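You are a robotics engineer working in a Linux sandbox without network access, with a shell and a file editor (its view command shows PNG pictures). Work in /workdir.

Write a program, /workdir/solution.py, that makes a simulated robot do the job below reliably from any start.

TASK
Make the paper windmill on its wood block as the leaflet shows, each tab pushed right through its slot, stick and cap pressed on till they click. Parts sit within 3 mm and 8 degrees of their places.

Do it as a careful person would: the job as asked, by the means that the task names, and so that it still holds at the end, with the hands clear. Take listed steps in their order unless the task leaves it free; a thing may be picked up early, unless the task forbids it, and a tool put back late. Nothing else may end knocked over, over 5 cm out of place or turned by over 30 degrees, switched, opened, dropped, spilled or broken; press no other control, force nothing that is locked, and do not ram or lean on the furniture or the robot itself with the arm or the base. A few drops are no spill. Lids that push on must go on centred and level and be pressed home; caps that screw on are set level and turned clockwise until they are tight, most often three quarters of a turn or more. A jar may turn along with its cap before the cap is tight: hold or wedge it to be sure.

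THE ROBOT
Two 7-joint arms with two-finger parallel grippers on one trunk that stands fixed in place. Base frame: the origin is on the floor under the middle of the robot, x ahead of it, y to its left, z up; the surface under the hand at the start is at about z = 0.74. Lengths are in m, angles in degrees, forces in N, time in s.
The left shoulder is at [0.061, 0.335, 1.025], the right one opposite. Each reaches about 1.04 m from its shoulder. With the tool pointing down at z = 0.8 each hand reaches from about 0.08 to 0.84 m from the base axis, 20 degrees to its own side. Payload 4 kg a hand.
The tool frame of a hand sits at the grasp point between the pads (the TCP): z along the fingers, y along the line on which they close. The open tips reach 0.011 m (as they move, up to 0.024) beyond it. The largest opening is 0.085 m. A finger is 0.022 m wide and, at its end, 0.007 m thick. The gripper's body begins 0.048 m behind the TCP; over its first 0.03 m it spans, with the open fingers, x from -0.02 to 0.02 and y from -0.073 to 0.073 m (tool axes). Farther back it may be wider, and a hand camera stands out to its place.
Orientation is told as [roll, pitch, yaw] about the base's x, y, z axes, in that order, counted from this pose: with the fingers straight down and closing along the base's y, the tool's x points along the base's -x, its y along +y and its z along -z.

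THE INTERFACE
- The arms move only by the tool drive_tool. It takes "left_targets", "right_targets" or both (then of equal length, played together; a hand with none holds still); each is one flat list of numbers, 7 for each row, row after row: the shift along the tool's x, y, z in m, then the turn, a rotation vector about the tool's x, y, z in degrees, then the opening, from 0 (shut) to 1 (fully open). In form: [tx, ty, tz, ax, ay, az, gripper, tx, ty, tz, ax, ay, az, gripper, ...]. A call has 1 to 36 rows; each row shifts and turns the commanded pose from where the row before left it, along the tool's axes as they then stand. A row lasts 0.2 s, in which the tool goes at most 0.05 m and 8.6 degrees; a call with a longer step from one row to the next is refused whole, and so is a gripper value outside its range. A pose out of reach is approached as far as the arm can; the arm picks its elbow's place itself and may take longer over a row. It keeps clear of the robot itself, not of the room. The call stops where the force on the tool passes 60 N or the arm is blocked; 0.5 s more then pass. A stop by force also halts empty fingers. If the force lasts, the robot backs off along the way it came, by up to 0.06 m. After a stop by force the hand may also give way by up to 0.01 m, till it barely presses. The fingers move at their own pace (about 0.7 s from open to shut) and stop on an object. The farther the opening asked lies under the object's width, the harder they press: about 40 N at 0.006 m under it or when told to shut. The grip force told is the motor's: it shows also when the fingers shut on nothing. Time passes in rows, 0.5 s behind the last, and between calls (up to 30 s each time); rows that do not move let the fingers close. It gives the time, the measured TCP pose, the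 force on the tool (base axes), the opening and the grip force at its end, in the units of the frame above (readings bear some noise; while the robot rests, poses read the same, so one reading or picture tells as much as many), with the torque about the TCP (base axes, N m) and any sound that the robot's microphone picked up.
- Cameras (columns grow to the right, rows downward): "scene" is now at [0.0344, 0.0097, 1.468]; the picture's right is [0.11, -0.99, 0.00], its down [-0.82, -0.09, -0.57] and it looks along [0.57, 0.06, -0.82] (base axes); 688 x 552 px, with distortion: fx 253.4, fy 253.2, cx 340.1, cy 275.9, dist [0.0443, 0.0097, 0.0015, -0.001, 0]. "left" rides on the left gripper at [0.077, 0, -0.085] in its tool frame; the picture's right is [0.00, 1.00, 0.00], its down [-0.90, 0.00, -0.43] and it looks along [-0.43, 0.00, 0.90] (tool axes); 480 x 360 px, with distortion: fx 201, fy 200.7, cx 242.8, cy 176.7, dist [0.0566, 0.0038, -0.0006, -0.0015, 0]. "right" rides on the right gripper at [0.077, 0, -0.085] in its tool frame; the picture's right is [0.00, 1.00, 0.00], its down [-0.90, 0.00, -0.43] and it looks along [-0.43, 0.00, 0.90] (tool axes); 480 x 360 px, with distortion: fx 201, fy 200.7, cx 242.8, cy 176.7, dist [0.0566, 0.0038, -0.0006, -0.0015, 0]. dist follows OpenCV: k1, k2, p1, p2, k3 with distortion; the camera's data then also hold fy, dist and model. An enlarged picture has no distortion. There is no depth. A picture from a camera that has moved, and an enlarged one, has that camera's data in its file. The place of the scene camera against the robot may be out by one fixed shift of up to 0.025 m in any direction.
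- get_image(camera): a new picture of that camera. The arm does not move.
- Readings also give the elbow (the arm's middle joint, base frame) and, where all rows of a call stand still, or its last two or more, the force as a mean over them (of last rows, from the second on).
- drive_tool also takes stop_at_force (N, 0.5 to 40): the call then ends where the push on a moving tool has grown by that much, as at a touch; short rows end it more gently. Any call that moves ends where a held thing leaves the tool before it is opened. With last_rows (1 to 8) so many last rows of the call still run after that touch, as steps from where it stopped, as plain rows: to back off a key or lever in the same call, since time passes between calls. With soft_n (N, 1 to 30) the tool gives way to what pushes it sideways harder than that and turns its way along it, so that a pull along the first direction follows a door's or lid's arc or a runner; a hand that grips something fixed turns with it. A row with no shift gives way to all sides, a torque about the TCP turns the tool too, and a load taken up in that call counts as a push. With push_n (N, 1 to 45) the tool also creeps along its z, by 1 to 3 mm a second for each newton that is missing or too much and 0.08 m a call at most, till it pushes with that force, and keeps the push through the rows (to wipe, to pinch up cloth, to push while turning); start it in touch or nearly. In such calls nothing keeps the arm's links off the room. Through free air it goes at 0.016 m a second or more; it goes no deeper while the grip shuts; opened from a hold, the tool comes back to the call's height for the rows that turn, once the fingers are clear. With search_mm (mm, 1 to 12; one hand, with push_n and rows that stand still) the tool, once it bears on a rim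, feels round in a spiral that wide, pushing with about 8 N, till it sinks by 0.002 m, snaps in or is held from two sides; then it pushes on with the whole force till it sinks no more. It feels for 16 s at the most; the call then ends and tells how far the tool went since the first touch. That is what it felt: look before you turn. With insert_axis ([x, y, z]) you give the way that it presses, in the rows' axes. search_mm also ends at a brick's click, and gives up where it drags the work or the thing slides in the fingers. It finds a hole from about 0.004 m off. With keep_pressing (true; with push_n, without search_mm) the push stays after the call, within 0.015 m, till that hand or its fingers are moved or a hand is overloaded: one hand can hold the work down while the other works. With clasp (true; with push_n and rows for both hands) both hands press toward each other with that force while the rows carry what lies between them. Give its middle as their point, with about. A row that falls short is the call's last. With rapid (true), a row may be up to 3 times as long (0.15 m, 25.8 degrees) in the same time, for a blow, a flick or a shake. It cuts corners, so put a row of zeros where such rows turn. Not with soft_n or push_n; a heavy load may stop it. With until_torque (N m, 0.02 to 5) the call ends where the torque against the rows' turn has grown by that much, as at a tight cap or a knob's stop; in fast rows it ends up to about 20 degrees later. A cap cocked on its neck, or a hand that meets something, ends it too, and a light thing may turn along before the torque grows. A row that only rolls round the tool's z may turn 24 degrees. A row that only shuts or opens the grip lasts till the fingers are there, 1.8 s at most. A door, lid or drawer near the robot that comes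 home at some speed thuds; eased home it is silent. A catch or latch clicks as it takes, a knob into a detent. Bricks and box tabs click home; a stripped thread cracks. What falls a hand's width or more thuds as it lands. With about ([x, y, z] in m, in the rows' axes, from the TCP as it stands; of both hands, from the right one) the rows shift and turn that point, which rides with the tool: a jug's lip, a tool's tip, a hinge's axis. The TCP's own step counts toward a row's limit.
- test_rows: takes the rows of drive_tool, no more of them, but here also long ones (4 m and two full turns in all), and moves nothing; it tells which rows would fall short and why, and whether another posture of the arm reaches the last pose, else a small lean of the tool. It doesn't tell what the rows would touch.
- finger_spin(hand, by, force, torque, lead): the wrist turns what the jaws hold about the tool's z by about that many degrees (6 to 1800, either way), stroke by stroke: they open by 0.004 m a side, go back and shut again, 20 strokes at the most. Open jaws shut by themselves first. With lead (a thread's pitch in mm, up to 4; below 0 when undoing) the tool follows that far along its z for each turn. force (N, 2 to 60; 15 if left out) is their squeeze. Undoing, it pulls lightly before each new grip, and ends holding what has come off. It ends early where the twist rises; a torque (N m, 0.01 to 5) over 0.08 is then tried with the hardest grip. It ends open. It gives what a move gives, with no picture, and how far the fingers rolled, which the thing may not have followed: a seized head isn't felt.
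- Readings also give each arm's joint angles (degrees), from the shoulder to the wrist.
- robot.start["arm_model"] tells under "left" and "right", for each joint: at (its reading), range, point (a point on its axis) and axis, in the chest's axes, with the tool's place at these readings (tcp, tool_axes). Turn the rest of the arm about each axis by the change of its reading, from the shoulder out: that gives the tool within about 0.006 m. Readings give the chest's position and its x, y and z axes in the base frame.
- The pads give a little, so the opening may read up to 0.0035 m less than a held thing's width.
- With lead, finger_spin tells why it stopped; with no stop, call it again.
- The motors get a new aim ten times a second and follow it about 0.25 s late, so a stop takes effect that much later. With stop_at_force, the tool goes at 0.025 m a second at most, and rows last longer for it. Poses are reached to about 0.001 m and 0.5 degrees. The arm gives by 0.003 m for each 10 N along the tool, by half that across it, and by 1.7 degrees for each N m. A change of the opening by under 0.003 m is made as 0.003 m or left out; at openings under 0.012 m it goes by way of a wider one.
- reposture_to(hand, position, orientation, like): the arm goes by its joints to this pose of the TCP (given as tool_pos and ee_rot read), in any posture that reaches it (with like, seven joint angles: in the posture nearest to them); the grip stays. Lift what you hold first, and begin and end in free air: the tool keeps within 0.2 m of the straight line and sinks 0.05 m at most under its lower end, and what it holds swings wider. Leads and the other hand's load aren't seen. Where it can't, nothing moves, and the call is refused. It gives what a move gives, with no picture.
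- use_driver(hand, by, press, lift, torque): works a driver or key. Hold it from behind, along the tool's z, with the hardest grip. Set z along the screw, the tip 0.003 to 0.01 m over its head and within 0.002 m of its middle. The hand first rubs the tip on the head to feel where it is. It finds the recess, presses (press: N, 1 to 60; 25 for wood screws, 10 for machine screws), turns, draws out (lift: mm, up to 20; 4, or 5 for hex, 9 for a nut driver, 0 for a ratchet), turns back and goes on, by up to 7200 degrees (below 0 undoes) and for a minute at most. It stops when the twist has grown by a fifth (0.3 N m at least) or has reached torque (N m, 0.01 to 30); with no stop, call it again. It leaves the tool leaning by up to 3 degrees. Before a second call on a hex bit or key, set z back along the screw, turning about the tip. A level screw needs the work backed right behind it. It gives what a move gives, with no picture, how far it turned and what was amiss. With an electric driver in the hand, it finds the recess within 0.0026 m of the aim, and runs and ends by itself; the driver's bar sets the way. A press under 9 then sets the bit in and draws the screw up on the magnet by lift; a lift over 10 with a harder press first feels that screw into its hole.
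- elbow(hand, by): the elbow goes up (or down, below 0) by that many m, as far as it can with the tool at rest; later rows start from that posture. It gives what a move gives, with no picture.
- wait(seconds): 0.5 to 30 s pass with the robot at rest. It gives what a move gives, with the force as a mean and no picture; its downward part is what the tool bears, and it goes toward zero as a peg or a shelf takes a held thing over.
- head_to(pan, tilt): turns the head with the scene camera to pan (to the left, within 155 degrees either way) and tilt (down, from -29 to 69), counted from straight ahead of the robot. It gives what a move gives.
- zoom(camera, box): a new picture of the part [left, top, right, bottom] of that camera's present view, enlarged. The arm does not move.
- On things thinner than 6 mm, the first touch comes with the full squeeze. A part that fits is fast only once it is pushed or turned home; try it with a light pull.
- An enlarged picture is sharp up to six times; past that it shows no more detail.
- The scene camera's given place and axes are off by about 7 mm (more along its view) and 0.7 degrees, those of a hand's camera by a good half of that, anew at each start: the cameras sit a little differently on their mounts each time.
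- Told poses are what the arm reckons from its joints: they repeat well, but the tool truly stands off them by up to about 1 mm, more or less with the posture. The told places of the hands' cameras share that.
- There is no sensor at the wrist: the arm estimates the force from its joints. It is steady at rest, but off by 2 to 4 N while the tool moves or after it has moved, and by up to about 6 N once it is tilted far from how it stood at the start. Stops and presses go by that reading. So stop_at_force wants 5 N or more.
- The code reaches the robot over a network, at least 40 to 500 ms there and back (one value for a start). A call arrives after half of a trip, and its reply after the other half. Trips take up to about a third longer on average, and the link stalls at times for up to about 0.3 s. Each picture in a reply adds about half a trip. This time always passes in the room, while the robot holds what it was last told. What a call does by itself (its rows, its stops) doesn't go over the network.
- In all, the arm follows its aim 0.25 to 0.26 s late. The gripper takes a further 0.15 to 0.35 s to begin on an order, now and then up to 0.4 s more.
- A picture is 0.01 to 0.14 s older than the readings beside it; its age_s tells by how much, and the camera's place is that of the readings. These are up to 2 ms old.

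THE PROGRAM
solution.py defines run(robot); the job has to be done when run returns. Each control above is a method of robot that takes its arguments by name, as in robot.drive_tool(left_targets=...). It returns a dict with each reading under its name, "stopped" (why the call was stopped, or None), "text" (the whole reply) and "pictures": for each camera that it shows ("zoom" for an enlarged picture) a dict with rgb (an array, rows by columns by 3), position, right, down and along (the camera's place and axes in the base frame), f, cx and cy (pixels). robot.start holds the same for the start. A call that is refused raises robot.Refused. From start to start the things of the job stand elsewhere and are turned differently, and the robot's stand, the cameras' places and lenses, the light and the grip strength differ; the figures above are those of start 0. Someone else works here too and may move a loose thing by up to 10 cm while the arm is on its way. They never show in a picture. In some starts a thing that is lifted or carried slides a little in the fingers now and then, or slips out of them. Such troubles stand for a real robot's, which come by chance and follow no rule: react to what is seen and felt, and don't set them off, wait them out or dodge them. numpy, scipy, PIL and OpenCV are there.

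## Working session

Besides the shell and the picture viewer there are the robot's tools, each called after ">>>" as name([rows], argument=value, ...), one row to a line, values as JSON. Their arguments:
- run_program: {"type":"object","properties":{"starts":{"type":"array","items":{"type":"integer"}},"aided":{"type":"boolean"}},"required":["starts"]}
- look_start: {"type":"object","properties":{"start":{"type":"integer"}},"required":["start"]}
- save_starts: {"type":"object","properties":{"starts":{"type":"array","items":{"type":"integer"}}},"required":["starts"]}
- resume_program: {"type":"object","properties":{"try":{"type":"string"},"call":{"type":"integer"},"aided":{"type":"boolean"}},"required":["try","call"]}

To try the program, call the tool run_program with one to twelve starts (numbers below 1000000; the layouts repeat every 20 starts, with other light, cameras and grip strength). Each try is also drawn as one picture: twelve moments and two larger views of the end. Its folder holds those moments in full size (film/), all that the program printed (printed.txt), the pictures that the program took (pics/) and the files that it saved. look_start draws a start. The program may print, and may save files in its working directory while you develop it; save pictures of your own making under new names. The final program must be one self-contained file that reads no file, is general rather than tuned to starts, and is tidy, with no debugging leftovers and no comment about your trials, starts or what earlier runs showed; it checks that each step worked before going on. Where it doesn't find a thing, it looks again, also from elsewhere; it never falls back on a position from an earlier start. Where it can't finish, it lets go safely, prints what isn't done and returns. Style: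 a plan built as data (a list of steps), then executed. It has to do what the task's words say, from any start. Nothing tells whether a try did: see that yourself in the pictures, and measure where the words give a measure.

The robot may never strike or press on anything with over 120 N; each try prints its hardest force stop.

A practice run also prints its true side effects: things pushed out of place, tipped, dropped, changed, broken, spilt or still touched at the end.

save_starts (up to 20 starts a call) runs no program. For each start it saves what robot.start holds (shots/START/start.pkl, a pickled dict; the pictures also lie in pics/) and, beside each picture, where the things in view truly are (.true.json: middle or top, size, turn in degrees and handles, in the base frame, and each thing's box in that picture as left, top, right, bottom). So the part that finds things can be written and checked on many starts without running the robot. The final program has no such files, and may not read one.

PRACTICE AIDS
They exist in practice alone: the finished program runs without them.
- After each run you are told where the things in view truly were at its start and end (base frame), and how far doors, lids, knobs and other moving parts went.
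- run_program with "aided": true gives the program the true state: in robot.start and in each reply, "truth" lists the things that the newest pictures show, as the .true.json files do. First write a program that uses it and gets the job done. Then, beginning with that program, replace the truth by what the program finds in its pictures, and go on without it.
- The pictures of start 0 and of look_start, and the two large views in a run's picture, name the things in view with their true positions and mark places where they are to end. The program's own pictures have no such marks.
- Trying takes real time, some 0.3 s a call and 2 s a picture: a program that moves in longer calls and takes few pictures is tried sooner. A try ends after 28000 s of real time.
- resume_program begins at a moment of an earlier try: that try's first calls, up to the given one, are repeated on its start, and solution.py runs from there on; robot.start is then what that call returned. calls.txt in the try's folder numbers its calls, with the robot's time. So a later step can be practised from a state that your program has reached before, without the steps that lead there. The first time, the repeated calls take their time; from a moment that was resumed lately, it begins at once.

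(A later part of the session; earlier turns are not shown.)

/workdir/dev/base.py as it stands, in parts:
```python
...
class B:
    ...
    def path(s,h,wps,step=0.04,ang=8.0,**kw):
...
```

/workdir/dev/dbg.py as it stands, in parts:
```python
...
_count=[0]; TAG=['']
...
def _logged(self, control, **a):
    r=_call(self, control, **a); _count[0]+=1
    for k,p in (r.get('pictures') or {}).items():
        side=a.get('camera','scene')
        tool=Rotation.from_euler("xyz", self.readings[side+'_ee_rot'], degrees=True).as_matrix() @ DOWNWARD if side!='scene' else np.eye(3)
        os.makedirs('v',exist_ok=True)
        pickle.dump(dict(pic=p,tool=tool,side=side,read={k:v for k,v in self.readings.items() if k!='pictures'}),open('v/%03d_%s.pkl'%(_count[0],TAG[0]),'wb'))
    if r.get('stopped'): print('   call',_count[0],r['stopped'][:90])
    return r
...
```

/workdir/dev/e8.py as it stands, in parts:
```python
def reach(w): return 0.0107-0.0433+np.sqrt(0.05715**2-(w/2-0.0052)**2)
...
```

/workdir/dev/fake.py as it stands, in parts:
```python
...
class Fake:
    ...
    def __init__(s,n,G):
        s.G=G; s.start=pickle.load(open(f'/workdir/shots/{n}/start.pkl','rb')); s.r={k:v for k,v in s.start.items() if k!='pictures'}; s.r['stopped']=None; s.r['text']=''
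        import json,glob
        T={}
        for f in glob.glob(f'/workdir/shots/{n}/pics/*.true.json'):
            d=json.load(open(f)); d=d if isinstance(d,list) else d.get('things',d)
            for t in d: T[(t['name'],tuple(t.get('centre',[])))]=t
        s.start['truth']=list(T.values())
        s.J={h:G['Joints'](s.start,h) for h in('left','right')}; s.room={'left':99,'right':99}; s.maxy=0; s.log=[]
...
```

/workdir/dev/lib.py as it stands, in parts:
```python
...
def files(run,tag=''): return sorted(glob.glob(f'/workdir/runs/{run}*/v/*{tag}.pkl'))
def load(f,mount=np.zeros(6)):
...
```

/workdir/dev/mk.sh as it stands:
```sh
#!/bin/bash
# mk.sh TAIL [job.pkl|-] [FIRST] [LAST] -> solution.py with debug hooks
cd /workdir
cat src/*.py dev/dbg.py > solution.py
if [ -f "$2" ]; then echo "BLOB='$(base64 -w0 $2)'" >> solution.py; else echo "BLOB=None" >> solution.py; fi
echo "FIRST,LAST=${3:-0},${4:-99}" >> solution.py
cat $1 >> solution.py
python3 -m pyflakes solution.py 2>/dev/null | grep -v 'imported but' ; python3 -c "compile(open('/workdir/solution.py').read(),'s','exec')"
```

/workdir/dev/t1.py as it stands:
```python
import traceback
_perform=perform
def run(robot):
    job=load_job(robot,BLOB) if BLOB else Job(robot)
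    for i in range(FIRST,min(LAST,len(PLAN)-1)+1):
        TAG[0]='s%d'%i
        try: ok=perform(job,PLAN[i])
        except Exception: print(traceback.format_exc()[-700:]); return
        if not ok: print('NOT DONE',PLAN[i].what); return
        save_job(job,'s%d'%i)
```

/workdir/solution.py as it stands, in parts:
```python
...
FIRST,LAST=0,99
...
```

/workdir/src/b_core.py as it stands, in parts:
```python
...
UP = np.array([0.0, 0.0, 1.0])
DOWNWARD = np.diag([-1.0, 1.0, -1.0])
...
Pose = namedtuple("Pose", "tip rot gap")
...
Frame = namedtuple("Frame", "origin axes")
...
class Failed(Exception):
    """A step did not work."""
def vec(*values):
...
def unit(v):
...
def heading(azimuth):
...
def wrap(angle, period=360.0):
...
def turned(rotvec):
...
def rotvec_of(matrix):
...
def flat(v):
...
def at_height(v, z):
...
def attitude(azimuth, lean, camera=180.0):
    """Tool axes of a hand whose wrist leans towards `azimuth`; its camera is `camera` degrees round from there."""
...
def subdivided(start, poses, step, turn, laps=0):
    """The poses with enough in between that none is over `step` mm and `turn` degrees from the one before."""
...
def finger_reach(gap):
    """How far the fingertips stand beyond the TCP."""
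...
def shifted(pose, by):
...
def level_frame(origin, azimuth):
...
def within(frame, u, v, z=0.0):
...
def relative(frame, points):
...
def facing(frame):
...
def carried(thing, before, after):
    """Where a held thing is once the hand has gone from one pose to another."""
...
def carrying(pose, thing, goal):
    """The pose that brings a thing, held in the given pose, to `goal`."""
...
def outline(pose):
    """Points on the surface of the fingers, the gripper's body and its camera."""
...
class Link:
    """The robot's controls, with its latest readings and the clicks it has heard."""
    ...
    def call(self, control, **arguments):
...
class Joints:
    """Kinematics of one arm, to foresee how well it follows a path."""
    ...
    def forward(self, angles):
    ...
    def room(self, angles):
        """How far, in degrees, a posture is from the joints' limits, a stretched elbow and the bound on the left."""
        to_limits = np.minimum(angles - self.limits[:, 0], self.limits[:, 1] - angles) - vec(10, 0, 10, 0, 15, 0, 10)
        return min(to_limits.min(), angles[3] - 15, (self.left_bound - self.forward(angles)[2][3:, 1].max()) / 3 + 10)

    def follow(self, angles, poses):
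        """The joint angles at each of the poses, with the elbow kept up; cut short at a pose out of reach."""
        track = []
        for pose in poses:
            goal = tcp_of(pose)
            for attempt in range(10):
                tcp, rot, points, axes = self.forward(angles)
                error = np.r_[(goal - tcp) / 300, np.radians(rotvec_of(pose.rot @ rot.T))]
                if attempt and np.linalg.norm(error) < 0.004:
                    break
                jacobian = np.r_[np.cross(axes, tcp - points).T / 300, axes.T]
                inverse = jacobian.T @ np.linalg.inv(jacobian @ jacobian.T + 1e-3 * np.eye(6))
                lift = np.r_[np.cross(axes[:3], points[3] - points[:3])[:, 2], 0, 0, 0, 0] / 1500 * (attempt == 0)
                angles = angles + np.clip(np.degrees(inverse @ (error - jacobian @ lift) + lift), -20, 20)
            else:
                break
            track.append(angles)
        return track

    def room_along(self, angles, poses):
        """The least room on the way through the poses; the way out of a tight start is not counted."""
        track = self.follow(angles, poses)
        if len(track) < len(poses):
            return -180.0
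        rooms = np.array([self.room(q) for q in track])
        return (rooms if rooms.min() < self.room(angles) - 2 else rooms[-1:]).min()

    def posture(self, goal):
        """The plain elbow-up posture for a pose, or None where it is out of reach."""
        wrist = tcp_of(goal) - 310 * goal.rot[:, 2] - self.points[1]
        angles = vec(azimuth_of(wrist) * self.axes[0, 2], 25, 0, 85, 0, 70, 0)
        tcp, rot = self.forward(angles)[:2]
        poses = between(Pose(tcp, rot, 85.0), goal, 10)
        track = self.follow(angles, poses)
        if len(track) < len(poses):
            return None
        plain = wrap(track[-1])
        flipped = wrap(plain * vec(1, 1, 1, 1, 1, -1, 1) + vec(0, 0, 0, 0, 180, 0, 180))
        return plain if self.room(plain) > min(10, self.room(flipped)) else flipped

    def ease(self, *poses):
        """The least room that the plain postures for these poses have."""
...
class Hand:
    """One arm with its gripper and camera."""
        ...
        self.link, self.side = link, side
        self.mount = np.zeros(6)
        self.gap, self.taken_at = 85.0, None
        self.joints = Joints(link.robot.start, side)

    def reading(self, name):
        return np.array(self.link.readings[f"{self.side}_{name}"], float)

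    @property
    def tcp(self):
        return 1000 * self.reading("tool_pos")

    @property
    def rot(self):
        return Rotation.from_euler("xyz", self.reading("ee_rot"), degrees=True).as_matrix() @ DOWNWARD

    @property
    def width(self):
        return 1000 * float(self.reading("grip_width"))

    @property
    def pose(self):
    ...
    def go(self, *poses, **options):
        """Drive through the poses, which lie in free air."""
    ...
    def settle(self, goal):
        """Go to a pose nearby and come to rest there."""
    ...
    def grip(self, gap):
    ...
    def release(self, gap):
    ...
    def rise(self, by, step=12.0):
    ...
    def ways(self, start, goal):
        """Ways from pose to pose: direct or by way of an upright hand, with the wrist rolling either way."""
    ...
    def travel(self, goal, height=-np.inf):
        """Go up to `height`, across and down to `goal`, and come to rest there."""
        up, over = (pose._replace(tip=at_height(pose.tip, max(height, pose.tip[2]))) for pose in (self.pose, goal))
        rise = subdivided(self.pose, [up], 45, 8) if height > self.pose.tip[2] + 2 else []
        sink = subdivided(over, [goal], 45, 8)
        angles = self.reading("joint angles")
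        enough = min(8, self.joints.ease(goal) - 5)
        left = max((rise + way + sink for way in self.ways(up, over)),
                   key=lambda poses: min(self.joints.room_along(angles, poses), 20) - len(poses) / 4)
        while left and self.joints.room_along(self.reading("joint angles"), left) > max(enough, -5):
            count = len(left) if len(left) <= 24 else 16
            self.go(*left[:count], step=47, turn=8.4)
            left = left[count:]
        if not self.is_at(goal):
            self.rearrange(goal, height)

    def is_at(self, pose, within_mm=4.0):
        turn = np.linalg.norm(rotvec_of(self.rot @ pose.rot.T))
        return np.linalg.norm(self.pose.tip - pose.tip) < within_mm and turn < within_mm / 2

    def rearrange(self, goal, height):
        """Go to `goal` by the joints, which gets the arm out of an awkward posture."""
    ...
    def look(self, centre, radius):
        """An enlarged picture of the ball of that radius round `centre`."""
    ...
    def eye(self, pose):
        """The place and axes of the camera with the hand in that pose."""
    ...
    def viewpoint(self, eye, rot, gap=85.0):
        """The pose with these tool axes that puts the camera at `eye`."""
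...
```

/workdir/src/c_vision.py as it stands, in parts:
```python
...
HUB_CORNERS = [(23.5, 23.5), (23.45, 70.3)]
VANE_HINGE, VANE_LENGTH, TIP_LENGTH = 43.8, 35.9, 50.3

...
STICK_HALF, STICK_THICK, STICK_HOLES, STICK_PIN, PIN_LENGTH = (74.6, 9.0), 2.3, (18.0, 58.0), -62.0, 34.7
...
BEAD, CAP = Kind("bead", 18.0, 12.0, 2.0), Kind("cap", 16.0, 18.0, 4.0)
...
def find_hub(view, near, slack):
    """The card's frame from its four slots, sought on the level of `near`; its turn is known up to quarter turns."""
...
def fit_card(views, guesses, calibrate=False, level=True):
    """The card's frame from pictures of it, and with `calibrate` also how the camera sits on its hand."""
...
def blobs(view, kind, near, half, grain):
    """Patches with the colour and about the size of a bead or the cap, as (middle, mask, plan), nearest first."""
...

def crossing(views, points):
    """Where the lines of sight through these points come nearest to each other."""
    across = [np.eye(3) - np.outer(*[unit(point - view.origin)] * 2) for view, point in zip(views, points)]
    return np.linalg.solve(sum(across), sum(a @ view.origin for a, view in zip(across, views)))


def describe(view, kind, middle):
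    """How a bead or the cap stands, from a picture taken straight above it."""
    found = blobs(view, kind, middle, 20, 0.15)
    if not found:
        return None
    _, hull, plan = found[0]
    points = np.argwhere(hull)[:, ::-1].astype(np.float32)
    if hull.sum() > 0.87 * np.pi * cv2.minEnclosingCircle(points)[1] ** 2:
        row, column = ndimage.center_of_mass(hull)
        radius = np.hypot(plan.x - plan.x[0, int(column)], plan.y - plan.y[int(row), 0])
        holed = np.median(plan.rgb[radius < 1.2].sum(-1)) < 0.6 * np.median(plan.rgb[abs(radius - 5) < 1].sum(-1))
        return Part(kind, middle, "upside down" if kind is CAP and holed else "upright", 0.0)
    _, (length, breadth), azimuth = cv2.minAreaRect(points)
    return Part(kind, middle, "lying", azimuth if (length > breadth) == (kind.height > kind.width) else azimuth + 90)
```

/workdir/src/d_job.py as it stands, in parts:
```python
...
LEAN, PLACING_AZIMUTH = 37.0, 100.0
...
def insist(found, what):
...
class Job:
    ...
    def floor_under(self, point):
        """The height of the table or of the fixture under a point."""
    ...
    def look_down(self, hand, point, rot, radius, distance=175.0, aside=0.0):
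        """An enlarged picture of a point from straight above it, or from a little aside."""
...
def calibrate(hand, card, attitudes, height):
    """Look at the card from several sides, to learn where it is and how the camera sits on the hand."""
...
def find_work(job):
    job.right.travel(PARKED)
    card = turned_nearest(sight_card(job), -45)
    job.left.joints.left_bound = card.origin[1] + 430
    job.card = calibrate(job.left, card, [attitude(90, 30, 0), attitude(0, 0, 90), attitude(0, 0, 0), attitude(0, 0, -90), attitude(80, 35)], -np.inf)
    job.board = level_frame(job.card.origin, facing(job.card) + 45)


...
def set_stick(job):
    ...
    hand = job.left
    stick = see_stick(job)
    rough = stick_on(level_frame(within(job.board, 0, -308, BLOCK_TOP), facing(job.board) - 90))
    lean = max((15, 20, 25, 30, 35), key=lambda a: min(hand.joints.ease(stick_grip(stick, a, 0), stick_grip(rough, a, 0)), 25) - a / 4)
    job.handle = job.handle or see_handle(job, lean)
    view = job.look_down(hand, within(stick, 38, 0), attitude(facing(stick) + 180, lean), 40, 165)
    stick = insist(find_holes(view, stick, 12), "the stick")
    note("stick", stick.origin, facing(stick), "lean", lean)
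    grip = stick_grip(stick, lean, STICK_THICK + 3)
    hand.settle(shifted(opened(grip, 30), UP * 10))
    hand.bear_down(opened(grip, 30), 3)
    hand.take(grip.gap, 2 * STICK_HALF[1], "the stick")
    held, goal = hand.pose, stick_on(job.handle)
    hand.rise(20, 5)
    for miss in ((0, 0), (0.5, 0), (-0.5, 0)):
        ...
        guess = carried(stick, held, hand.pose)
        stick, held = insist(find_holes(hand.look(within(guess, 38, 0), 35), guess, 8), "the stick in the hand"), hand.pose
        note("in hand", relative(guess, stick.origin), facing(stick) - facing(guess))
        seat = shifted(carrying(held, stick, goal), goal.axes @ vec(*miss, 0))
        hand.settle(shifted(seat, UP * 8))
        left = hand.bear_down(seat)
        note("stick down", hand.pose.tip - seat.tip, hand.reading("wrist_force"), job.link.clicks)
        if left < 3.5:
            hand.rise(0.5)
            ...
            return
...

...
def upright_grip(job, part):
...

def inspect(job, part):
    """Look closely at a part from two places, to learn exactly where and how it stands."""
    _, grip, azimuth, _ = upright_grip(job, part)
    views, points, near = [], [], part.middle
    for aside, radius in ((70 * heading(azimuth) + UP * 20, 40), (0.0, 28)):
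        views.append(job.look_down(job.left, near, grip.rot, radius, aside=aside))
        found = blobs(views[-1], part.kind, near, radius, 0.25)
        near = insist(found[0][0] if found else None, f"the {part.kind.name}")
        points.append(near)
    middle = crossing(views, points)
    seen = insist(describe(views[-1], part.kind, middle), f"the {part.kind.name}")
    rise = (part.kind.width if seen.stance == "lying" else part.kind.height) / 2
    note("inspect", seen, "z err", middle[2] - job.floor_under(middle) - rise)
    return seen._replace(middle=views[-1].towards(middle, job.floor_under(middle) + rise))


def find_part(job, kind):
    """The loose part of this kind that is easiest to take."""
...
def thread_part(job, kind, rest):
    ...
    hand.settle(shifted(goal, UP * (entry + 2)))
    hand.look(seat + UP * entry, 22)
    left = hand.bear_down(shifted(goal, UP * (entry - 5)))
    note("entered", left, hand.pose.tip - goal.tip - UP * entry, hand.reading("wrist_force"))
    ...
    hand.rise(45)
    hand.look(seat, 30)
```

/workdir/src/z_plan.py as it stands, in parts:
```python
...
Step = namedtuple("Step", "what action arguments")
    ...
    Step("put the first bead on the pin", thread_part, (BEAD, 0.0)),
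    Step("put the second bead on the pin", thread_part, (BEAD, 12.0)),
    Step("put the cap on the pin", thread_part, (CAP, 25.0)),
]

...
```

```bash
cd /workdir; python3 - <<'E'
s=open('dev/dbg.py').read()
s=s.replace("    if r.get('stopped'):","""    if control in ('drive_tool','reposture_to','elbow','wait'):
        R=self.readings
        with open('log.txt','a') as f:
            for h in ('left','right'):
                if h+'_targets' in a or a.get('hand')==h: print(_count[0],TAG[0],R['t'],h[0],len(a.get(h+'_targets',[]))//7,np.round(1000*np.array(R[h+'_tool_pos']),1),R[h+'_ee_rot'],'w',R[h+'_grip_width'],'F',R[h+'_wrist_force'],'J',np.round(R[h+'_joint angles']).astype(int),'E',np.round(1000*np.array(R[h+'_elbow'])).astype(int),r.get('stopped') or '',*[l for l in r['text'].splitlines() if l.startswith('heard')],file=f)
    if r.get('stopped'):""")
open('dev/dbg.py','w').write(s)
E
cat > /tmp/t.py <<'E'
exec(open('/workdir/dev/lib.py').read())
for run,ids in (('021_start1',(14,58,62,82,86)),('021_start4',(87,89,109,113))):
    for f in files(run):
        n=int(os.path.basename(f)[:3])
        if any(abs(n-i)<=1 for i in ids):
            r=load(f).read; print(run,n,r['left_tool_pos'],r['left_ee_rot'],r['left_joint angles'],r['left_elbow'])
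st=pickle.load(open('shots/1/start.pkl','rb')); J=Joints(st,'left'); print(J.limits.T, J.points)
E
python3 /tmp/t.py; sed -n 57,63p runs/021_start1/calls.txt
```

```text
021_start1 14 [0.4747, 0.3216, 1.0294] [0.3, 13.9, 89.9] [-25.3, 18.5, -22.1, 90.5, -7.3, 73.6, 96.5] [0.176, 0.3921, 1.4239]
021_start1 58 [0.4762, -0.1705, 0.8675] [0.2, 37.0, 100.0] [10.0, 54.2, -52.5, 92.8, 45.6, 21.6, 4.5] [0.3949, 0.279, 1.2749]
021_start1 62 [0.4742, 0.3218, 1.0288] [0.1, 13.8, 89.9] [-53.6, 35.0, -74.6, 89.9, 20.9, 76.2, 69.0] [0.1921, 0.526, 1.3731]
021_start1 82 [0.474, -0.1684, 0.8814] [0.2, 37.1, 100.5] [6.9, 56.2, -60.0, 93.1, 56.2, 26.6, -4.3] [0.4048, 0.2972, 1.263]
021_start1 87 [0.4747, 0.3226, 1.0294] [-0.2, 14.0, 90.1] [-26.4, 18.4, -23.0, 90.9, -7.2, 73.1, 96.5] [0.1739, 0.3929, 1.425]
021_start4 87 [0.426, -0.1201, 0.8665] [-0.5, 37.1, 99.6] [8.7, 45.1, -46.3, 107.9, 43.0, 9.9, 2.6] [0.3531, 0.2931, 1.3252]
021_start4 89 [0.4251, 0.3703, 1.0236] [0.0, 14.1, 90.0] [-69.2, 36.0, -84.6, 97.1, 22.8, 76.3, 72.0] [0.1359, 0.5613, 1.3692]
021_start4 109 [0.4246, -0.1171, 0.8803] [-0.3, 37.0, 99.9] [2.6, 48.8, -57.9, 107.7, 62.5, 17.9, -14.5] [0.373, 0.3241, 1.3061]
021_start4 114 [0.4249, 0.3701, 1.0224] [-0.4, 14.1, 90.2] [-36.6, 13.5, -23.4, 98.6, -8.9, 72.1, 106.4] [0.1339, 0.3919, 1.4341]
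[[-175. -126. -175.    2. -175. -117. -175.]
 [ 175.  126.  175.  145.  175.  117.  175.]] [[  60.   329.9  896.4]
 [  63.1  334.3 1024.8]
 [ 140.4  288.6 1215.1]
 [ 217.4  232.8 1402.9]
 [ 388.3  349.4 1377.3]
 [ 473.7  411.1 1365.5]
 [ 473.8  410.9 1198.1]]
57 95.1 s drive_tool
58 95.2 s zoom
59 99.6 s drive_tool
60 102.1 s drive_tool
61 103.8 s drive_tool
62 103.9 s get_image
63 108.8 s drive_tool
```

```bash
cd /workdir; cat > /tmp/t.py <<'E'
exec(open('/workdir/dev/lib.py').read())
src=open('src/b_core.py').read()
def P(r,gap): 
    R=Rotation.from_euler('xyz',r['left_ee_rot'],degrees=True).as_matrix()@DOWNWARD
    return Pose(1000*np.array(r['left_tool_pos'])+R[:,2]*finger_reach(gap),R,gap)
cases=[]
for run,n in (('021_start1',1),('021_start4',4),('021_start5',5),('017_start4',4),('017_start5',5),('017_start16',16)):
    rs=[(int(os.path.basename(f)[:3]),load(f).read) for f in files(run) if 'scene' not in f]
    for (i,a),(j,b) in zip(rs,rs[1:]):
        if j-i<=3 and np.linalg.norm(np.subtract(a['left_tool_pos'],b['left_tool_pos']))>0.15: cases.append((run,n,i,a,b))
for gain in (1e9,6000,3000,1500):
    G=dict(globals()); exec(src.replace('/ 1500 *','/ %f *'%gain),G); out=[]
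    for run,n,i,a,b in cases:
        J=G['Joints'](pickle.load(open(f'shots/{n}/start.pkl','rb')),'left')
        t=J.follow(np.array(a['left_joint angles']),subdivided(P(a,60),[P(b,60)],45,8))
        out.append(round(J.forward(t[-1])[2][3,1]-J.forward(np.array(b['left_joint angles']))[2][3,1]))
    print(gain,out)
print([(r[4:],i) for r,_,i,_,_ in cases])
print([(round(a['left_joint angles'][2]),round(b['left_joint angles'][2])) for _,_,_,a,b in cases])
E
python3 /tmp/t.py
```

```text
1000000000.0 [1, -2, -2, -5, 12, -15, 175, 28, 0, -1, -2, -3, -4, 11, 186, 50, -2, 164, 0, -3, 0, 1, 1, 18, 6, -10, 12, -16, -2, 0, 1, 1, -215, 1, -1, -2, 1, -2, -1, 0, 0, 0]
6000 [9, -4, -4, -6, 4, -19, 149, 27, 6, -3, -4, -4, -5, 0, 170, 31, -10, 157, 9, -5, -3, 2, -6, 20, -1, -10, -3, -2, -3, 0, 6, 7, -187, -1, -1, 5, 3, -5, 0, 6, 7, 1]
3000 [16, -5, -5, -7, -3, -21, 125, 28, 11, -4, -5, -4, -5, -11, 154, 14, -17, 151, 16, -8, -6, 2, -12, 22, -8, -8, -17, 7, -4, 0, 11, 13, -166, -3, 0, 11, 3, -8, 0, 12, 13, 1]
1500 [28, -9, -9, -8, -15, -26, 90, 28, 20, -6, -8, -6, -5, -28, 128, -20, -27, 140, 29, -12, -10, 2, -22, 26, -19, -5, -43, 20, -6, 0, 20, 25, -137, -6, 1, 22, 4, -13, 0, 23, 24, 1]
[('start1', 2), ('start1', 12), ('start1', 14), ('start1', 16), ('start1', 37), ('start1', 39), ('start1', 62), ('start1', 87), ('start4', 2), ('start4', 12), ('start4', 14), ('start4', 16), ('start4', 44), ('start4', 65), ('start4', 67), ('start4', 87), ('start4', 89), ('start4', 114), ('start5', 2), ('start5', 12), ('start5', 14), ('start5', 16), ('start5', 42), ('start5', 44), ('start5', 62), ('start5', 64), ('start5', 98), ('start5', 100), ('start4', 12), ('start4', 14), ('start4', 22), ('start4', 24), ('start4', 26), ('start5', 12), ('start5', 14), ('start5', 20), ('start5', 26), ('start16', 13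), ('start16', 15), ('start16', 23), ('start16', 25), ('start16', 27)]
[(70, 29), (-32, -22), (-22, -19), (-19, 10), (-35, -46), (-46, -1), (-75, -4), (-23, 46), (66, 28), (-31, -22), (-22, -22), (-22, 6), (-11, 7), (-39, -68), (-68, 10), (-46, -85), (-85, -12), (-23, 39), (66, 25), (-26, -17), (-17, -18), (-18, 13), (-29, -30), (-30, -30), (-31, -30), (-30, 31), (-60, -72), (-72, 16), (-28, 6), (6, 6), (49, 46), (46, 49), (49, -39), (-27, 15), (15, 14), (49, 55), (46, -29), (-37, 7), (7, 10), (41, 47), (47, 40), (40, -30)]
```

```bash
cd /workdir
python3 - <<'E'
s=open('src/b_core.py').read()
s=s.replace('''(self.left_bound - self.forward(angles)[2][3:, 1].max()) / 3 + 10)''','''(self.left_bound - self.forward(angles)[2][3:, 1].max()) / 3)''')
s=s.replace('''    def follow(self, angles, poses):
        """The joint angles at each of the poses, with the elbow kept up; cut short at a pose out of reach."""''','''    def follow(self, angles, poses, elbow_up=False):
        """The joint angles at each of the poses, as they come with least motion; cut short at a pose out of reach."""''')
s=s.replace("/ 1500 * (attempt == 0)","/ 1500 * (elbow_up and attempt == 0)")
s=s.replace("        track = self.follow(angles, poses)\n        if len(track) < len(poses):\n            return None","        track = self.follow(angles, poses, elbow_up=True)\n        if len(track) < len(poses):\n            return None")
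a=s.index('    def room_along'); b=s.index('    def posture')
s=s[:a]+'''    def rooms_along(self, angles, poses, elbow_up=False):
        """The room at each of the poses; the way out of a tight start is not counted."""
        rooms = np.array([self.room(q) for q in self.follow(angles, poses, elbow_up)] + [-180.0] * len(poses))[:len(poses)]
        leaving = np.logical_and.accumulate(rooms[:-1] > self.room(angles) - 2)
        return np.r_[np.where(leaving, np.maximum(rooms[:-1], 20), rooms[:-1]), rooms[-1]]

'''+s[b:]
a=s.index('        angles = self.reading("joint angles")\n        enough'); b=s.index('    def is_at')
s=s[:a]+'''        enough = np.clip(self.joints.ease(goal) - 5, -2, 8)
        ahead = max((rise + way + sink for way in self.ways(up, over)),
                    key=lambda poses: min(self.joints.rooms_along(self.angles, poses, True).min(), 20) - len(poses) / 4)
        raised = False
        while ahead:
            easy = np.logical_and.accumulate(self.joints.rooms_along(self.angles, ahead) > enough).sum()
            count = len(ahead) if easy == len(ahead) <= 24 else min(easy - 3, 16)
            if count > 0:
                self.go(*ahead[:count], step=47, turn=8.4)
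                ahead, raised = ahead[count:], False
            elif raised:
                break
            else:
                self.link.call("elbow", hand=self.side, by=0.2)
                raised = True
        if not self.is_at(goal):
            self.rearrange(goal, height)

'''+s[b:]
s=s.replace('''    @property
    def width(self):''','''    @property
    def angles(self):
        return self.reading("joint angles")

    @property
    def width(self):''')
open('src/b_core.py','w').write(s)

s=open('src/d_job.py').read()
s=s.replace("left_bound = card.origin[1] + 430","left_bound = card.origin[1] + 440")
s=s.replace("STICK_THICK + 3)","STICK_THICK + 2)").replace("if left < 3.5:","if left < 3.9:")
s=s.replace('''        note("in hand", relative(guess, stick.origin), facing(stick) - facing(guess))
''','''        note("in hand", relative(guess, stick.origin), facing(stick) - facing(guess))
        stick = stick._replace(origin=at_height(stick.origin, guess.origin[2]))
''')
a=s.index('def inspect'); b=s.index('def find_part')
s=s[:a]+'''def inspect(job, part):
    """Look at a part from straight above, to learn exactly where and how it stands."""
    rot, near = upright_grip(job, part)[1].rot, part.middle
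    for radius in (28, 60, 28):
        near = at_height(near, job.floor_under(near) + 8)
        view = job.look_down(job.left, near, rot, radius)
        found = blobs(view, part.kind, near, radius, 0.25)
        if found and radius < 30 and np.linalg.norm(found[0][0] - near) < 8:
            return insist(describe(view, part.kind, found[0][0]), f"the {part.kind.name}")._replace()
        near = found[0][0] if found else near
    raise Failed(f"the {part.kind.name} was not found")


'''+s[b:]
s=s.replace('''            return insist(describe(view, part.kind, found[0][0]), f"the {part.kind.name}")._replace()
''','''            seen = insist(describe(view, part.kind, found[0][0]), f"the {part.kind.name}")
            height = part.kind.width if seen.stance == "lying" else part.kind.height
            return seen._replace(middle=at_height(seen.middle, job.floor_under(seen.middle) + height / 2))
''')
s=s.replace("    hand.look(seat + UP * entry, 22)\n","").replace("    hand.look(seat, 30)\n","")
open('src/d_job.py','w').write(s)
s=open('src/c_vision.py').read()
a=s.index('def crossing'); b=s.index('def describe')
s=s[:a]+s[b:]
open('src/c_vision.py','w').write(s)
s=open('src/z_plan.py').read()
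s=s.replace('''    Step("put the second bead on the pin", thread_part, (BEAD, 12.0)),
    Step("put the cap on the pin", thread_part, (CAP, 25.0)),
''','''    Step("put the card on the pin", thread_card, ()),
    Step("measure the card on the pin", measure_card, ()),
    *(Step(f"fold vane {number + 1} and push its tab through its slot", fold_vane, (number,)) for number in range(4)),
    Step("put the second bead on the pin", thread_part, (BEAD, 13.0)),
    Step("put the cap on the pin", thread_part, (CAP, 25.0)),
''')
open('src/z_plan.py','w').write(s)
E
cat > src/e_card.py <<'E'


# ---------------------------------------------------------------- the card onto the pin

# The card is pinched at this point of its rim, on the strip that does not fold.
PINCH_AT, PINCH_DEPTH, PINCH_TILT = (113.6, -25.9), 16.0, 10.0


def under_rim(card, azimuth, tilt, depth, lift):
    """The open hand lying nearly level, its lower finger `depth` under the card's rim and raising it by `lift`."""
    rot = attitude(azimuth, 90 - tilt, 90)
    upward = rot[:, 1] * np.sign(rot[2, 1])
    rim = within(card, *PINCH_AT, lift - CARD_THICK) - heading(azimuth) * lift ** 2 / 330
    return Pose(rim + rot[:, 2] * depth + upward * 10, rot, 20.0)


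def see_card(job, hand, view, guess, level=True):
    """The card's frame from one picture."""
    found = insist(find_hub(view, guess.origin, 25), "the card")
    guess = Frame(found.origin, turned(UP * wrap(facing(found) - facing(guess), 90)) @ guess.axes)
    return fit_card([view], [guess], level=level)[0]


def take_card(job):
    """Slip a finger under the card's rim, raise the rim until the hand lies in the card's plane, and pinch it."""
    hand = job.right
    card = job.card = see_card(job, job.left, job.look_down(job.left, job.card.origin, attitude(PLACING_AZIMUTH, 25), 85, 240), job.card)
    note("card", card.origin - job.board.origin, facing(card))
    card = card._replace(origin=at_height(card.origin, job.board.origin[2]))
    job.left.travel(job.left.viewpoint(job.pin + UP * 290, attitude(PLACING_AZIMUTH, LEAN), 60.0), job.clear_height)
    azimuth = facing(card) - 33
    entry = under_rim(card, azimuth, 33, PINCH_DEPTH + 3, -1.5)
    hand.travel(shifted(entry, 36 * heading(azimuth) + UP * 15), job.clear_height + 20)
    hand.settle(shifted(entry, 36 * heading(azimuth)))
    hand.go(entry, step=8)
    hand.go(*(under_rim(card, azimuth, 33 + s * (PINCH_TILT - 33), PINCH_DEPTH + 3 - 3 * s, 25 * s) for s in (0.25, 0.5, 0.75, 1, 1)), step=3, turn=3)
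    hand.grip(0)
    note("pinch", hand.width, hand.reading("wrist_force"))
    axes = turned(heading(azimuth + 90) * -PINCH_TILT) @ card.axes
    return Frame(hand.pose.tip - hand.rot[:, 2] * (PINCH_DEPTH + 1) - axes @ vec(*PINCH_AT, -CARD_THICK / 2), axes)


def thread_card(job):
    hand, top = job.right, job.pin + UP * PIN_LENGTH
    card, held = take_card(job), hand.pose
    goal = carrying(held, card, Frame(top + UP * 12, turned(UP * wrap(facing(job.board) - 55 - facing(card))) @ card.axes))
    hand.rise(30, 6)
    hand.travel(goal, top[2] + 65)
    for height in (5, 2):
        guess = carried(card, held, hand.pose)
        card, held = see_card(job, job.left, job.left.look(guess.origin, 85), guess, level=False), hand.pose
        note("card in hand", card.origin - guess.origin, rotvec_of(card.axes @ guess.axes.T), card.origin - top)
        hand.settle(shifted(held, top + UP * height - card.origin))
    over = shifted(held, top - card.origin)
    hand.go(shifted(over, -UP * 3), step=1)
    hand.go(shifted(over, -UP * 7), shifted(over, -UP * 7), step=1)
    guess = carried(card, held, hand.pose)
    card, held = see_card(job, job.left, job.left.look(guess.origin, 85), guess, level=False), hand.pose
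    note("card on pin", card.origin - guess.origin, rotvec_of(card.axes @ guess.axes.T), card.origin - top, hand.reading("wrist_force"))
    job.left.look(top, 12)
    if card.origin[2] > top[2] - 3.5:
        raise Failed("the card did not go on the pin")
    hand.go(shifted(hand.pose, -UP * 5), step=1.5)
    hand.release(14)
    hand.go(shifted(hand.pose, -flat(hand.rot[:, 2]) * 45), step=5)
    hand.rise(70)
    guess = level_frame(job.pin + UP * (BEAD.height + CARD_THICK), facing(card))
    job.card = see_card(job, job.left, job.left.look(guess.origin, 85), guess, level=False)
    note("card left", job.card.origin - guess.origin, rotvec_of(job.card.axes @ guess.axes.T))
    job.card = level_frame(guess.origin, facing(job.card))


# ---------------------------------------------------------------- folding

def stand_back(job):
    """The left hand waits where it is out of the right hand's way."""
    job.left.travel(shifted(clamp_pose(job, STATION), heading(STATION + 180) * 110 + UP * 90), job.clear_height)


def measure_card(job):
    stand_back(job)
    attitudes = [attitude(-85, 40, 180), attitude(-110, 25, 135), attitude(-100, 10, 45), attitude(-70, 30, 90)]
    job.hub = calibrate(job.right, job.card, attitudes, -np.inf)
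    note("hub", job.hub.origin - job.card.origin, facing(job.hub) - facing(job.card), job.right.mount)


STATION = -70.0


def clamp_pose(job, azimuth):
    rot = attitude(azimuth + 180, 43, 0)
    return Pose(job.card.origin - 11 * rot[:, 0] - heading(azimuth), rot, 8.0)


def fold_vane(job, number):
    pass
E
sed -i 's/^VANE_HINGE, VANE_LENGTH, TIP_LENGTH = 43.8, 35.9, 50.3/VANE_HINGE, VANE_LENGTH, CARD_THICK = 43.8, 35.9, 1.0/' src/c_vision.py
dev/mk.sh dev/t1.py runs/021_start5/job_s4.pkl 5 6
cat > /tmp/t.py <<'E'
exec(open('/workdir/dev/lib.py').read())
exec(open('/workdir/dev/fake.py').read())
def note(*a): pass
for n in (0,4,5,10,11,16):
    F=Fake(n,globals()); C=[np.array(t['centre'])*1000 for t in F.start['truth'] if t['name']=='windmill card'][0]
    h=Hand(Link(F),'right'); P=C+vec(0,-240,30); out=[]
    for rot in [attitude(-85, 40, 180), attitude(-110, 25, 135), attitude(-100, 10, 45), attitude(-70, 30, 90)]:
        pose = h.viewpoint(P, rot); _, down, along = h.eye(pose)[1].T; q=shifted(pose, -220 * unit(along - 0.15 * down)); out.append((round(h.joints.ease(q)),round(outline(q)[:,0].max()-C[0])))
    print(n,out,[round(h.joints.ease(Pose(P+100*heading(a),attitude(a,0,c),0))) for c in (90,180,-90) for a in (-50,-70,-115,-160)])
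E
python3 /tmp/t.py
```

```text
0 [(51, 96), (36, 55), (55, 63), (51, 133)] [62, 58, 42, 38, 60, 58, 43, 38, 26, 11, 43, 39]
4 [(32, 96), (18, 55), (34, 63), (40, 133)] [42, 35, 21, 17, 42, 35, 22, 18, 32, 17, 22, 18]
5 [(52, 96), (44, 55), (56, 63), (41, 133)] [58, 63, 47, 39, 56, 61, 48, 39, 35, 20, 39, 40]
10 [(39, 96), (19, 55), (30, 63), (43, 133)] [38, 32, 18, 10, 39, 33, 19, 11, 37, 29, 19, 11]
11 [(61, 96), (45, 55), (55, 63), (45, 133)] [52, 60, 52, 46, 51, 59, 53, 47, 25, 10, 48, 47]
16 [(47, 96), (38, 55), (47, 63), (40, 133)] [59, 52, 37, 26, 50, 53, 37, 27, 46, 32, 30, 27]
```

>>> resume_program(try="021_start5", call=62)

```text
start 5: the program ran to its end; ended at 147 s after 32 calls; force stops 1, the hardest at 60 N; side effects: pw wheel is still touched; picture: runs/022_start5/film.png
truly, at the start (base frame, m): hub bead middle [0.543, 0.384, 0.748], turned -178.0 degrees; hub bead middle [0.64, 0.303, 0.757], turned 37.0 degrees; windmill card middle [0.575, 0.065, 0.776], turned -45.0 degrees; pinned stick middle [0.577, 0.23, 0.781], turned 0.0 degrees; pin cap middle [0.71, 0.324, 0.76], turned 125.0 degrees; windmill card fourth tip middle [0.521, -0.021, 0.776], turned to -0.0 degrees (shut 149.0, open 0.0); windmill card third vane middle [0.503, 0.079, 0.776], turned to -0.0 degrees (shut 80.0, open 0.0); windmill card third tip middle [0.489, 0.119, 0.776], turned to -0.0 degrees (shut 149.0, open 0.0); windmill card fourth vane middle [0.561, -0.007, 0.776], turned to -0.0 degrees (shut 80.0, open 0.0); windmill card second vane middle [0.589, 0.137, 0.776], turned to -0.0 degrees (shut 80.0, open 0.0); paper windmill board middle [0.575, -0.055, 0.765], turned -90.0 degrees; windmill card second tip middle [0.629,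 0.152, 0.776], turned to -0.0 degrees (shut 149.0, open 0.0); windmill card first vane middle [0.647, 0.051, 0.776], turned to -0.0 degrees (shut 80.0, open 0.0)
truly, at the end (base frame, m): hub bead middle [0.543, 0.384, 0.748], turned -178.0 degrees; hub bead middle [0.574, -0.174, 0.8], turned -24.0 degrees; windmill card middle [0.558, -0.098, 0.826], turned -30.0 degrees; pinned stick middle [0.575, -0.236, 0.81], turned -90.0 degrees; pin cap middle [0.71, 0.324, 0.76], turned 125.0 degrees; windmill card first tip middle [0.646, -0.128, 0.868], turned to -0.0 degrees (shut 149.0, open 0.0); windmill card fourth vane middle [0.546, -0.148, 0.878], turned to -0.0 degrees (shut 80.0, open 0.0); windmill card first vane middle [0.63, -0.102, 0.838], turned to -0.0 degrees (shut 80.0, open 0.0); windmill card fourth tip middle [0.507, -0.162, 0.887], turned to -0.0 degrees (shut 149.0, open 0.0); windmill card third vane middle [0.486, -0.094, 0.814], turned to 0.1 degrees (shut 80.0, open 0.0); windmill card second vane middle [0.569, -0.046, 0.775], turned to 5.1 degrees (shut 80.0, open 0.0); paper windmill board middle [0.575, -0.055, 0.765], turned -90.0 degrees; windmill card second tip middle [0.608, -0.031, 0.768], turned to 0.1 degrees (shut 149.0, open 0.0); windmill card third tip middle [0.47, -0.067, 0.784], turned to 0.1 degrees (shut 149.0, open 0.0); bamboo handle middle [0.575, -0.348, 0.791], turned -90.0 degrees; paper windmill leaflet middle [0.898, -0.128, 0.873], turned -95.0 degrees
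truly, parts that move: windmill card fourth tip turns from 149 (shut) to 0 (open) degrees: -0 at the start, -0 to -0 on the way, -0 at the end; windmill card third vane turns from 80 (shut) to 0 (open) degrees: -0 at the start, -0 to 0.5 on the way, 0.1 at the end; windmill card third tip turns from 149 (shut) to 0 (open) degrees: -0 at the start, -0 to 0.3 on the way, 0.1 at the end; windmill card fourth vane turns from 80 (shut) to 0 (open) degrees: -0 at the start, -0 to -0 on the way, -0 at the end; windmill card second vane turns from 80 (shut) to 0 (open) degrees: -0 at the start, -0.1 to 5.1 on the way, 5.1 at the end; windmill card second tip turns from 149 (shut) to 0 (open) degrees: -0 at the start, -0 to 0.1 on the way, 0.1 at the end; windmill card first vane turns from 80 (shut) to 0 (open) degrees: -0 at the start, -0.1 to -0 on the way, -0 at the end; windmill card first tip turns from 149 (shut) to 0 (open) degrees: -0 at the start, -0 to -0 on the way, -0 at the end
  #64 card [-0.18  0.26 -0.  ] -45.03
   call 66 stopped in row 15 (left hand): the arm was blocked (hand on the other arm); the commanded 
Trying to put the card on the pin: the right hand was stopped on its way: stopped in row 15 (left hand): the arm was blocked (hand on the other arm); the commanded pose is now the measured one.
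  #68 card [0.32 0.01 0.04] -45.03
Trying to put the card on the pin: the left hand did not get to where it was sent.
  #77 card [0.15 0.22 0.14] -45.02
Trying to put the card on the pin: reposture_to was refused: it found no way there; nothing moved.
  #84 card [0.08 0.26 0.1 ] -45.03
  #90 pinch 1.2 [1.1 1.6 0. ]
   call 93 stopped in row 4 (right hand): the force on the tool passed its limit at 60 N (the reading
Trying to put the card on the pin: the right hand was stopped on its way: stopped in row 4 (right hand): the force on the tool passed its limit at 60 N (the readings are from after the stop); the commanded pose is now the measured one.
NOT DONE put the card on the pin
```

```bash
cd /workdir; tail -n 12 runs/022_start5/log.txt | cut -c1-210; python3 - <<'E'
from PIL import Image; import glob
fs=sorted(glob.glob('/workdir/runs/022_start5/film/*'))[-2:]; print(fs, Image.open(fs[0]).size)
M=Image.new('RGB',(1400,600))
for k,f in enumerate(fs):
    i=Image.open(f); w,h=i.size; M.paste(i.crop((w*.25,h*.15,w*.85,h*.7)).resize((700,600),Image.LANCZOS),(k*700,0))
M.save('/tmp/m.png')
E
```

```text
81 s5 127.3 l 1 [568.1  93.8 948.7] [0.0, 24.7, 99.5] w 0.0604 F [-1.7, -0.2, 1.1] J [ -3  35 -25  86 -10  51  69] E [ 297  349 1372] 
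82 s5 128.3 l 0 [569.2  98.1 947.8] [0.1, 24.8, 100.1] w 0.0604 F [-1.6, -1.2, 1.1] J [ -2  34 -23  86 -12  51  71] E [ 295  345 1374] 
83 s5 129.3 l 2 [568.9  98.1 906.3] [0.1, 25.2, 100.0] w 0.0604 F [-1.5, 0.0, 1.2] J [ -3  38 -23  90 -12  45  73] E [ 313  348 1360] 
85 s5 131.8 l 8 [ 572.3 -164.1  969.7] [-0.3, 36.9, 100.2] w 0.0608 F [-3.9, 6.0, 3.5] J [ 22  44 -22  70 -15  42  54] E [ 331  227 1330] 
86 s5 133.5 r 5 [643.7 -64.7 801.3] [-56.5, -0.3, -168.4] w 0.0196 F [0.2, 0.1, -1.9] J [  8  70  16  60 -70  84  42] E [ 453 -283 1168] 
87 s5 134.5 r 2 [644.7 -67.6 784.2] [-56.8, 0.3, -168.0] w 0.0196 F [-0.3, -0.2, -0.9] J [  7  72  15  59 -70  84  44] E [ 458 -286 1154] 
88 s5 136.1 r 5 [637.1 -32.1 784.2] [-56.8, -0.3, -168.0] w 0.0196 F [0.0, -0.6, -1.5] J [ 10  71  14  61 -71  81  42] E [ 454 -267 1158] 
89 s5 139.5 r 14 [637.4 -39.  811.4] [-80.1, 0.4, -167.9] w 0.0196 F [1.7, 1.2, -0.6] J [  1  82   5  53 -78  94  47] E [ 476 -327 1085] 
90 s5 140.7 r 1 [637.4 -39.  811.3] [-80.2, -0.1, -167.9] w 0.0012 F [1.1, 1.6, 0.0] J [  1  82   5  53 -78  94  46] E [ 477 -327 1084] 
91 s5 142.3 r 5 [636.9 -37.7 841.2] [-80.1, -0.1, -167.9] w 0.0012 F [0.4, 2.3, 0.4] J [  1  78   4  55 -78  94  45] E [ 472 -327 1110] 
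92 s5 145.6 r 16 [ 629.4 -152.5  891.3] [-12.0, -5.0, -174.3] w 0.0076 F [18.2, -21.3, -24.8] J [ 26  52  36  62 -40  82  14] E [ 362 -187 1281] 
93 s5 146.8 r 11 [ 620.9 -166.5  917.6] [-20.7, -0.8, -173.4] w 0.0032 F [1.8, -1.5, -2.0] J [ 21  46  32  70 -44  78  23] E [ 346 -225 1315] stopped in row 4 (right hand): the force on the tool passed its limi
['/workdir/runs/022_start5/film/10_134s.png', '/workdir/runs/022_start5/film/11_147s.png'] (640, 400)
```

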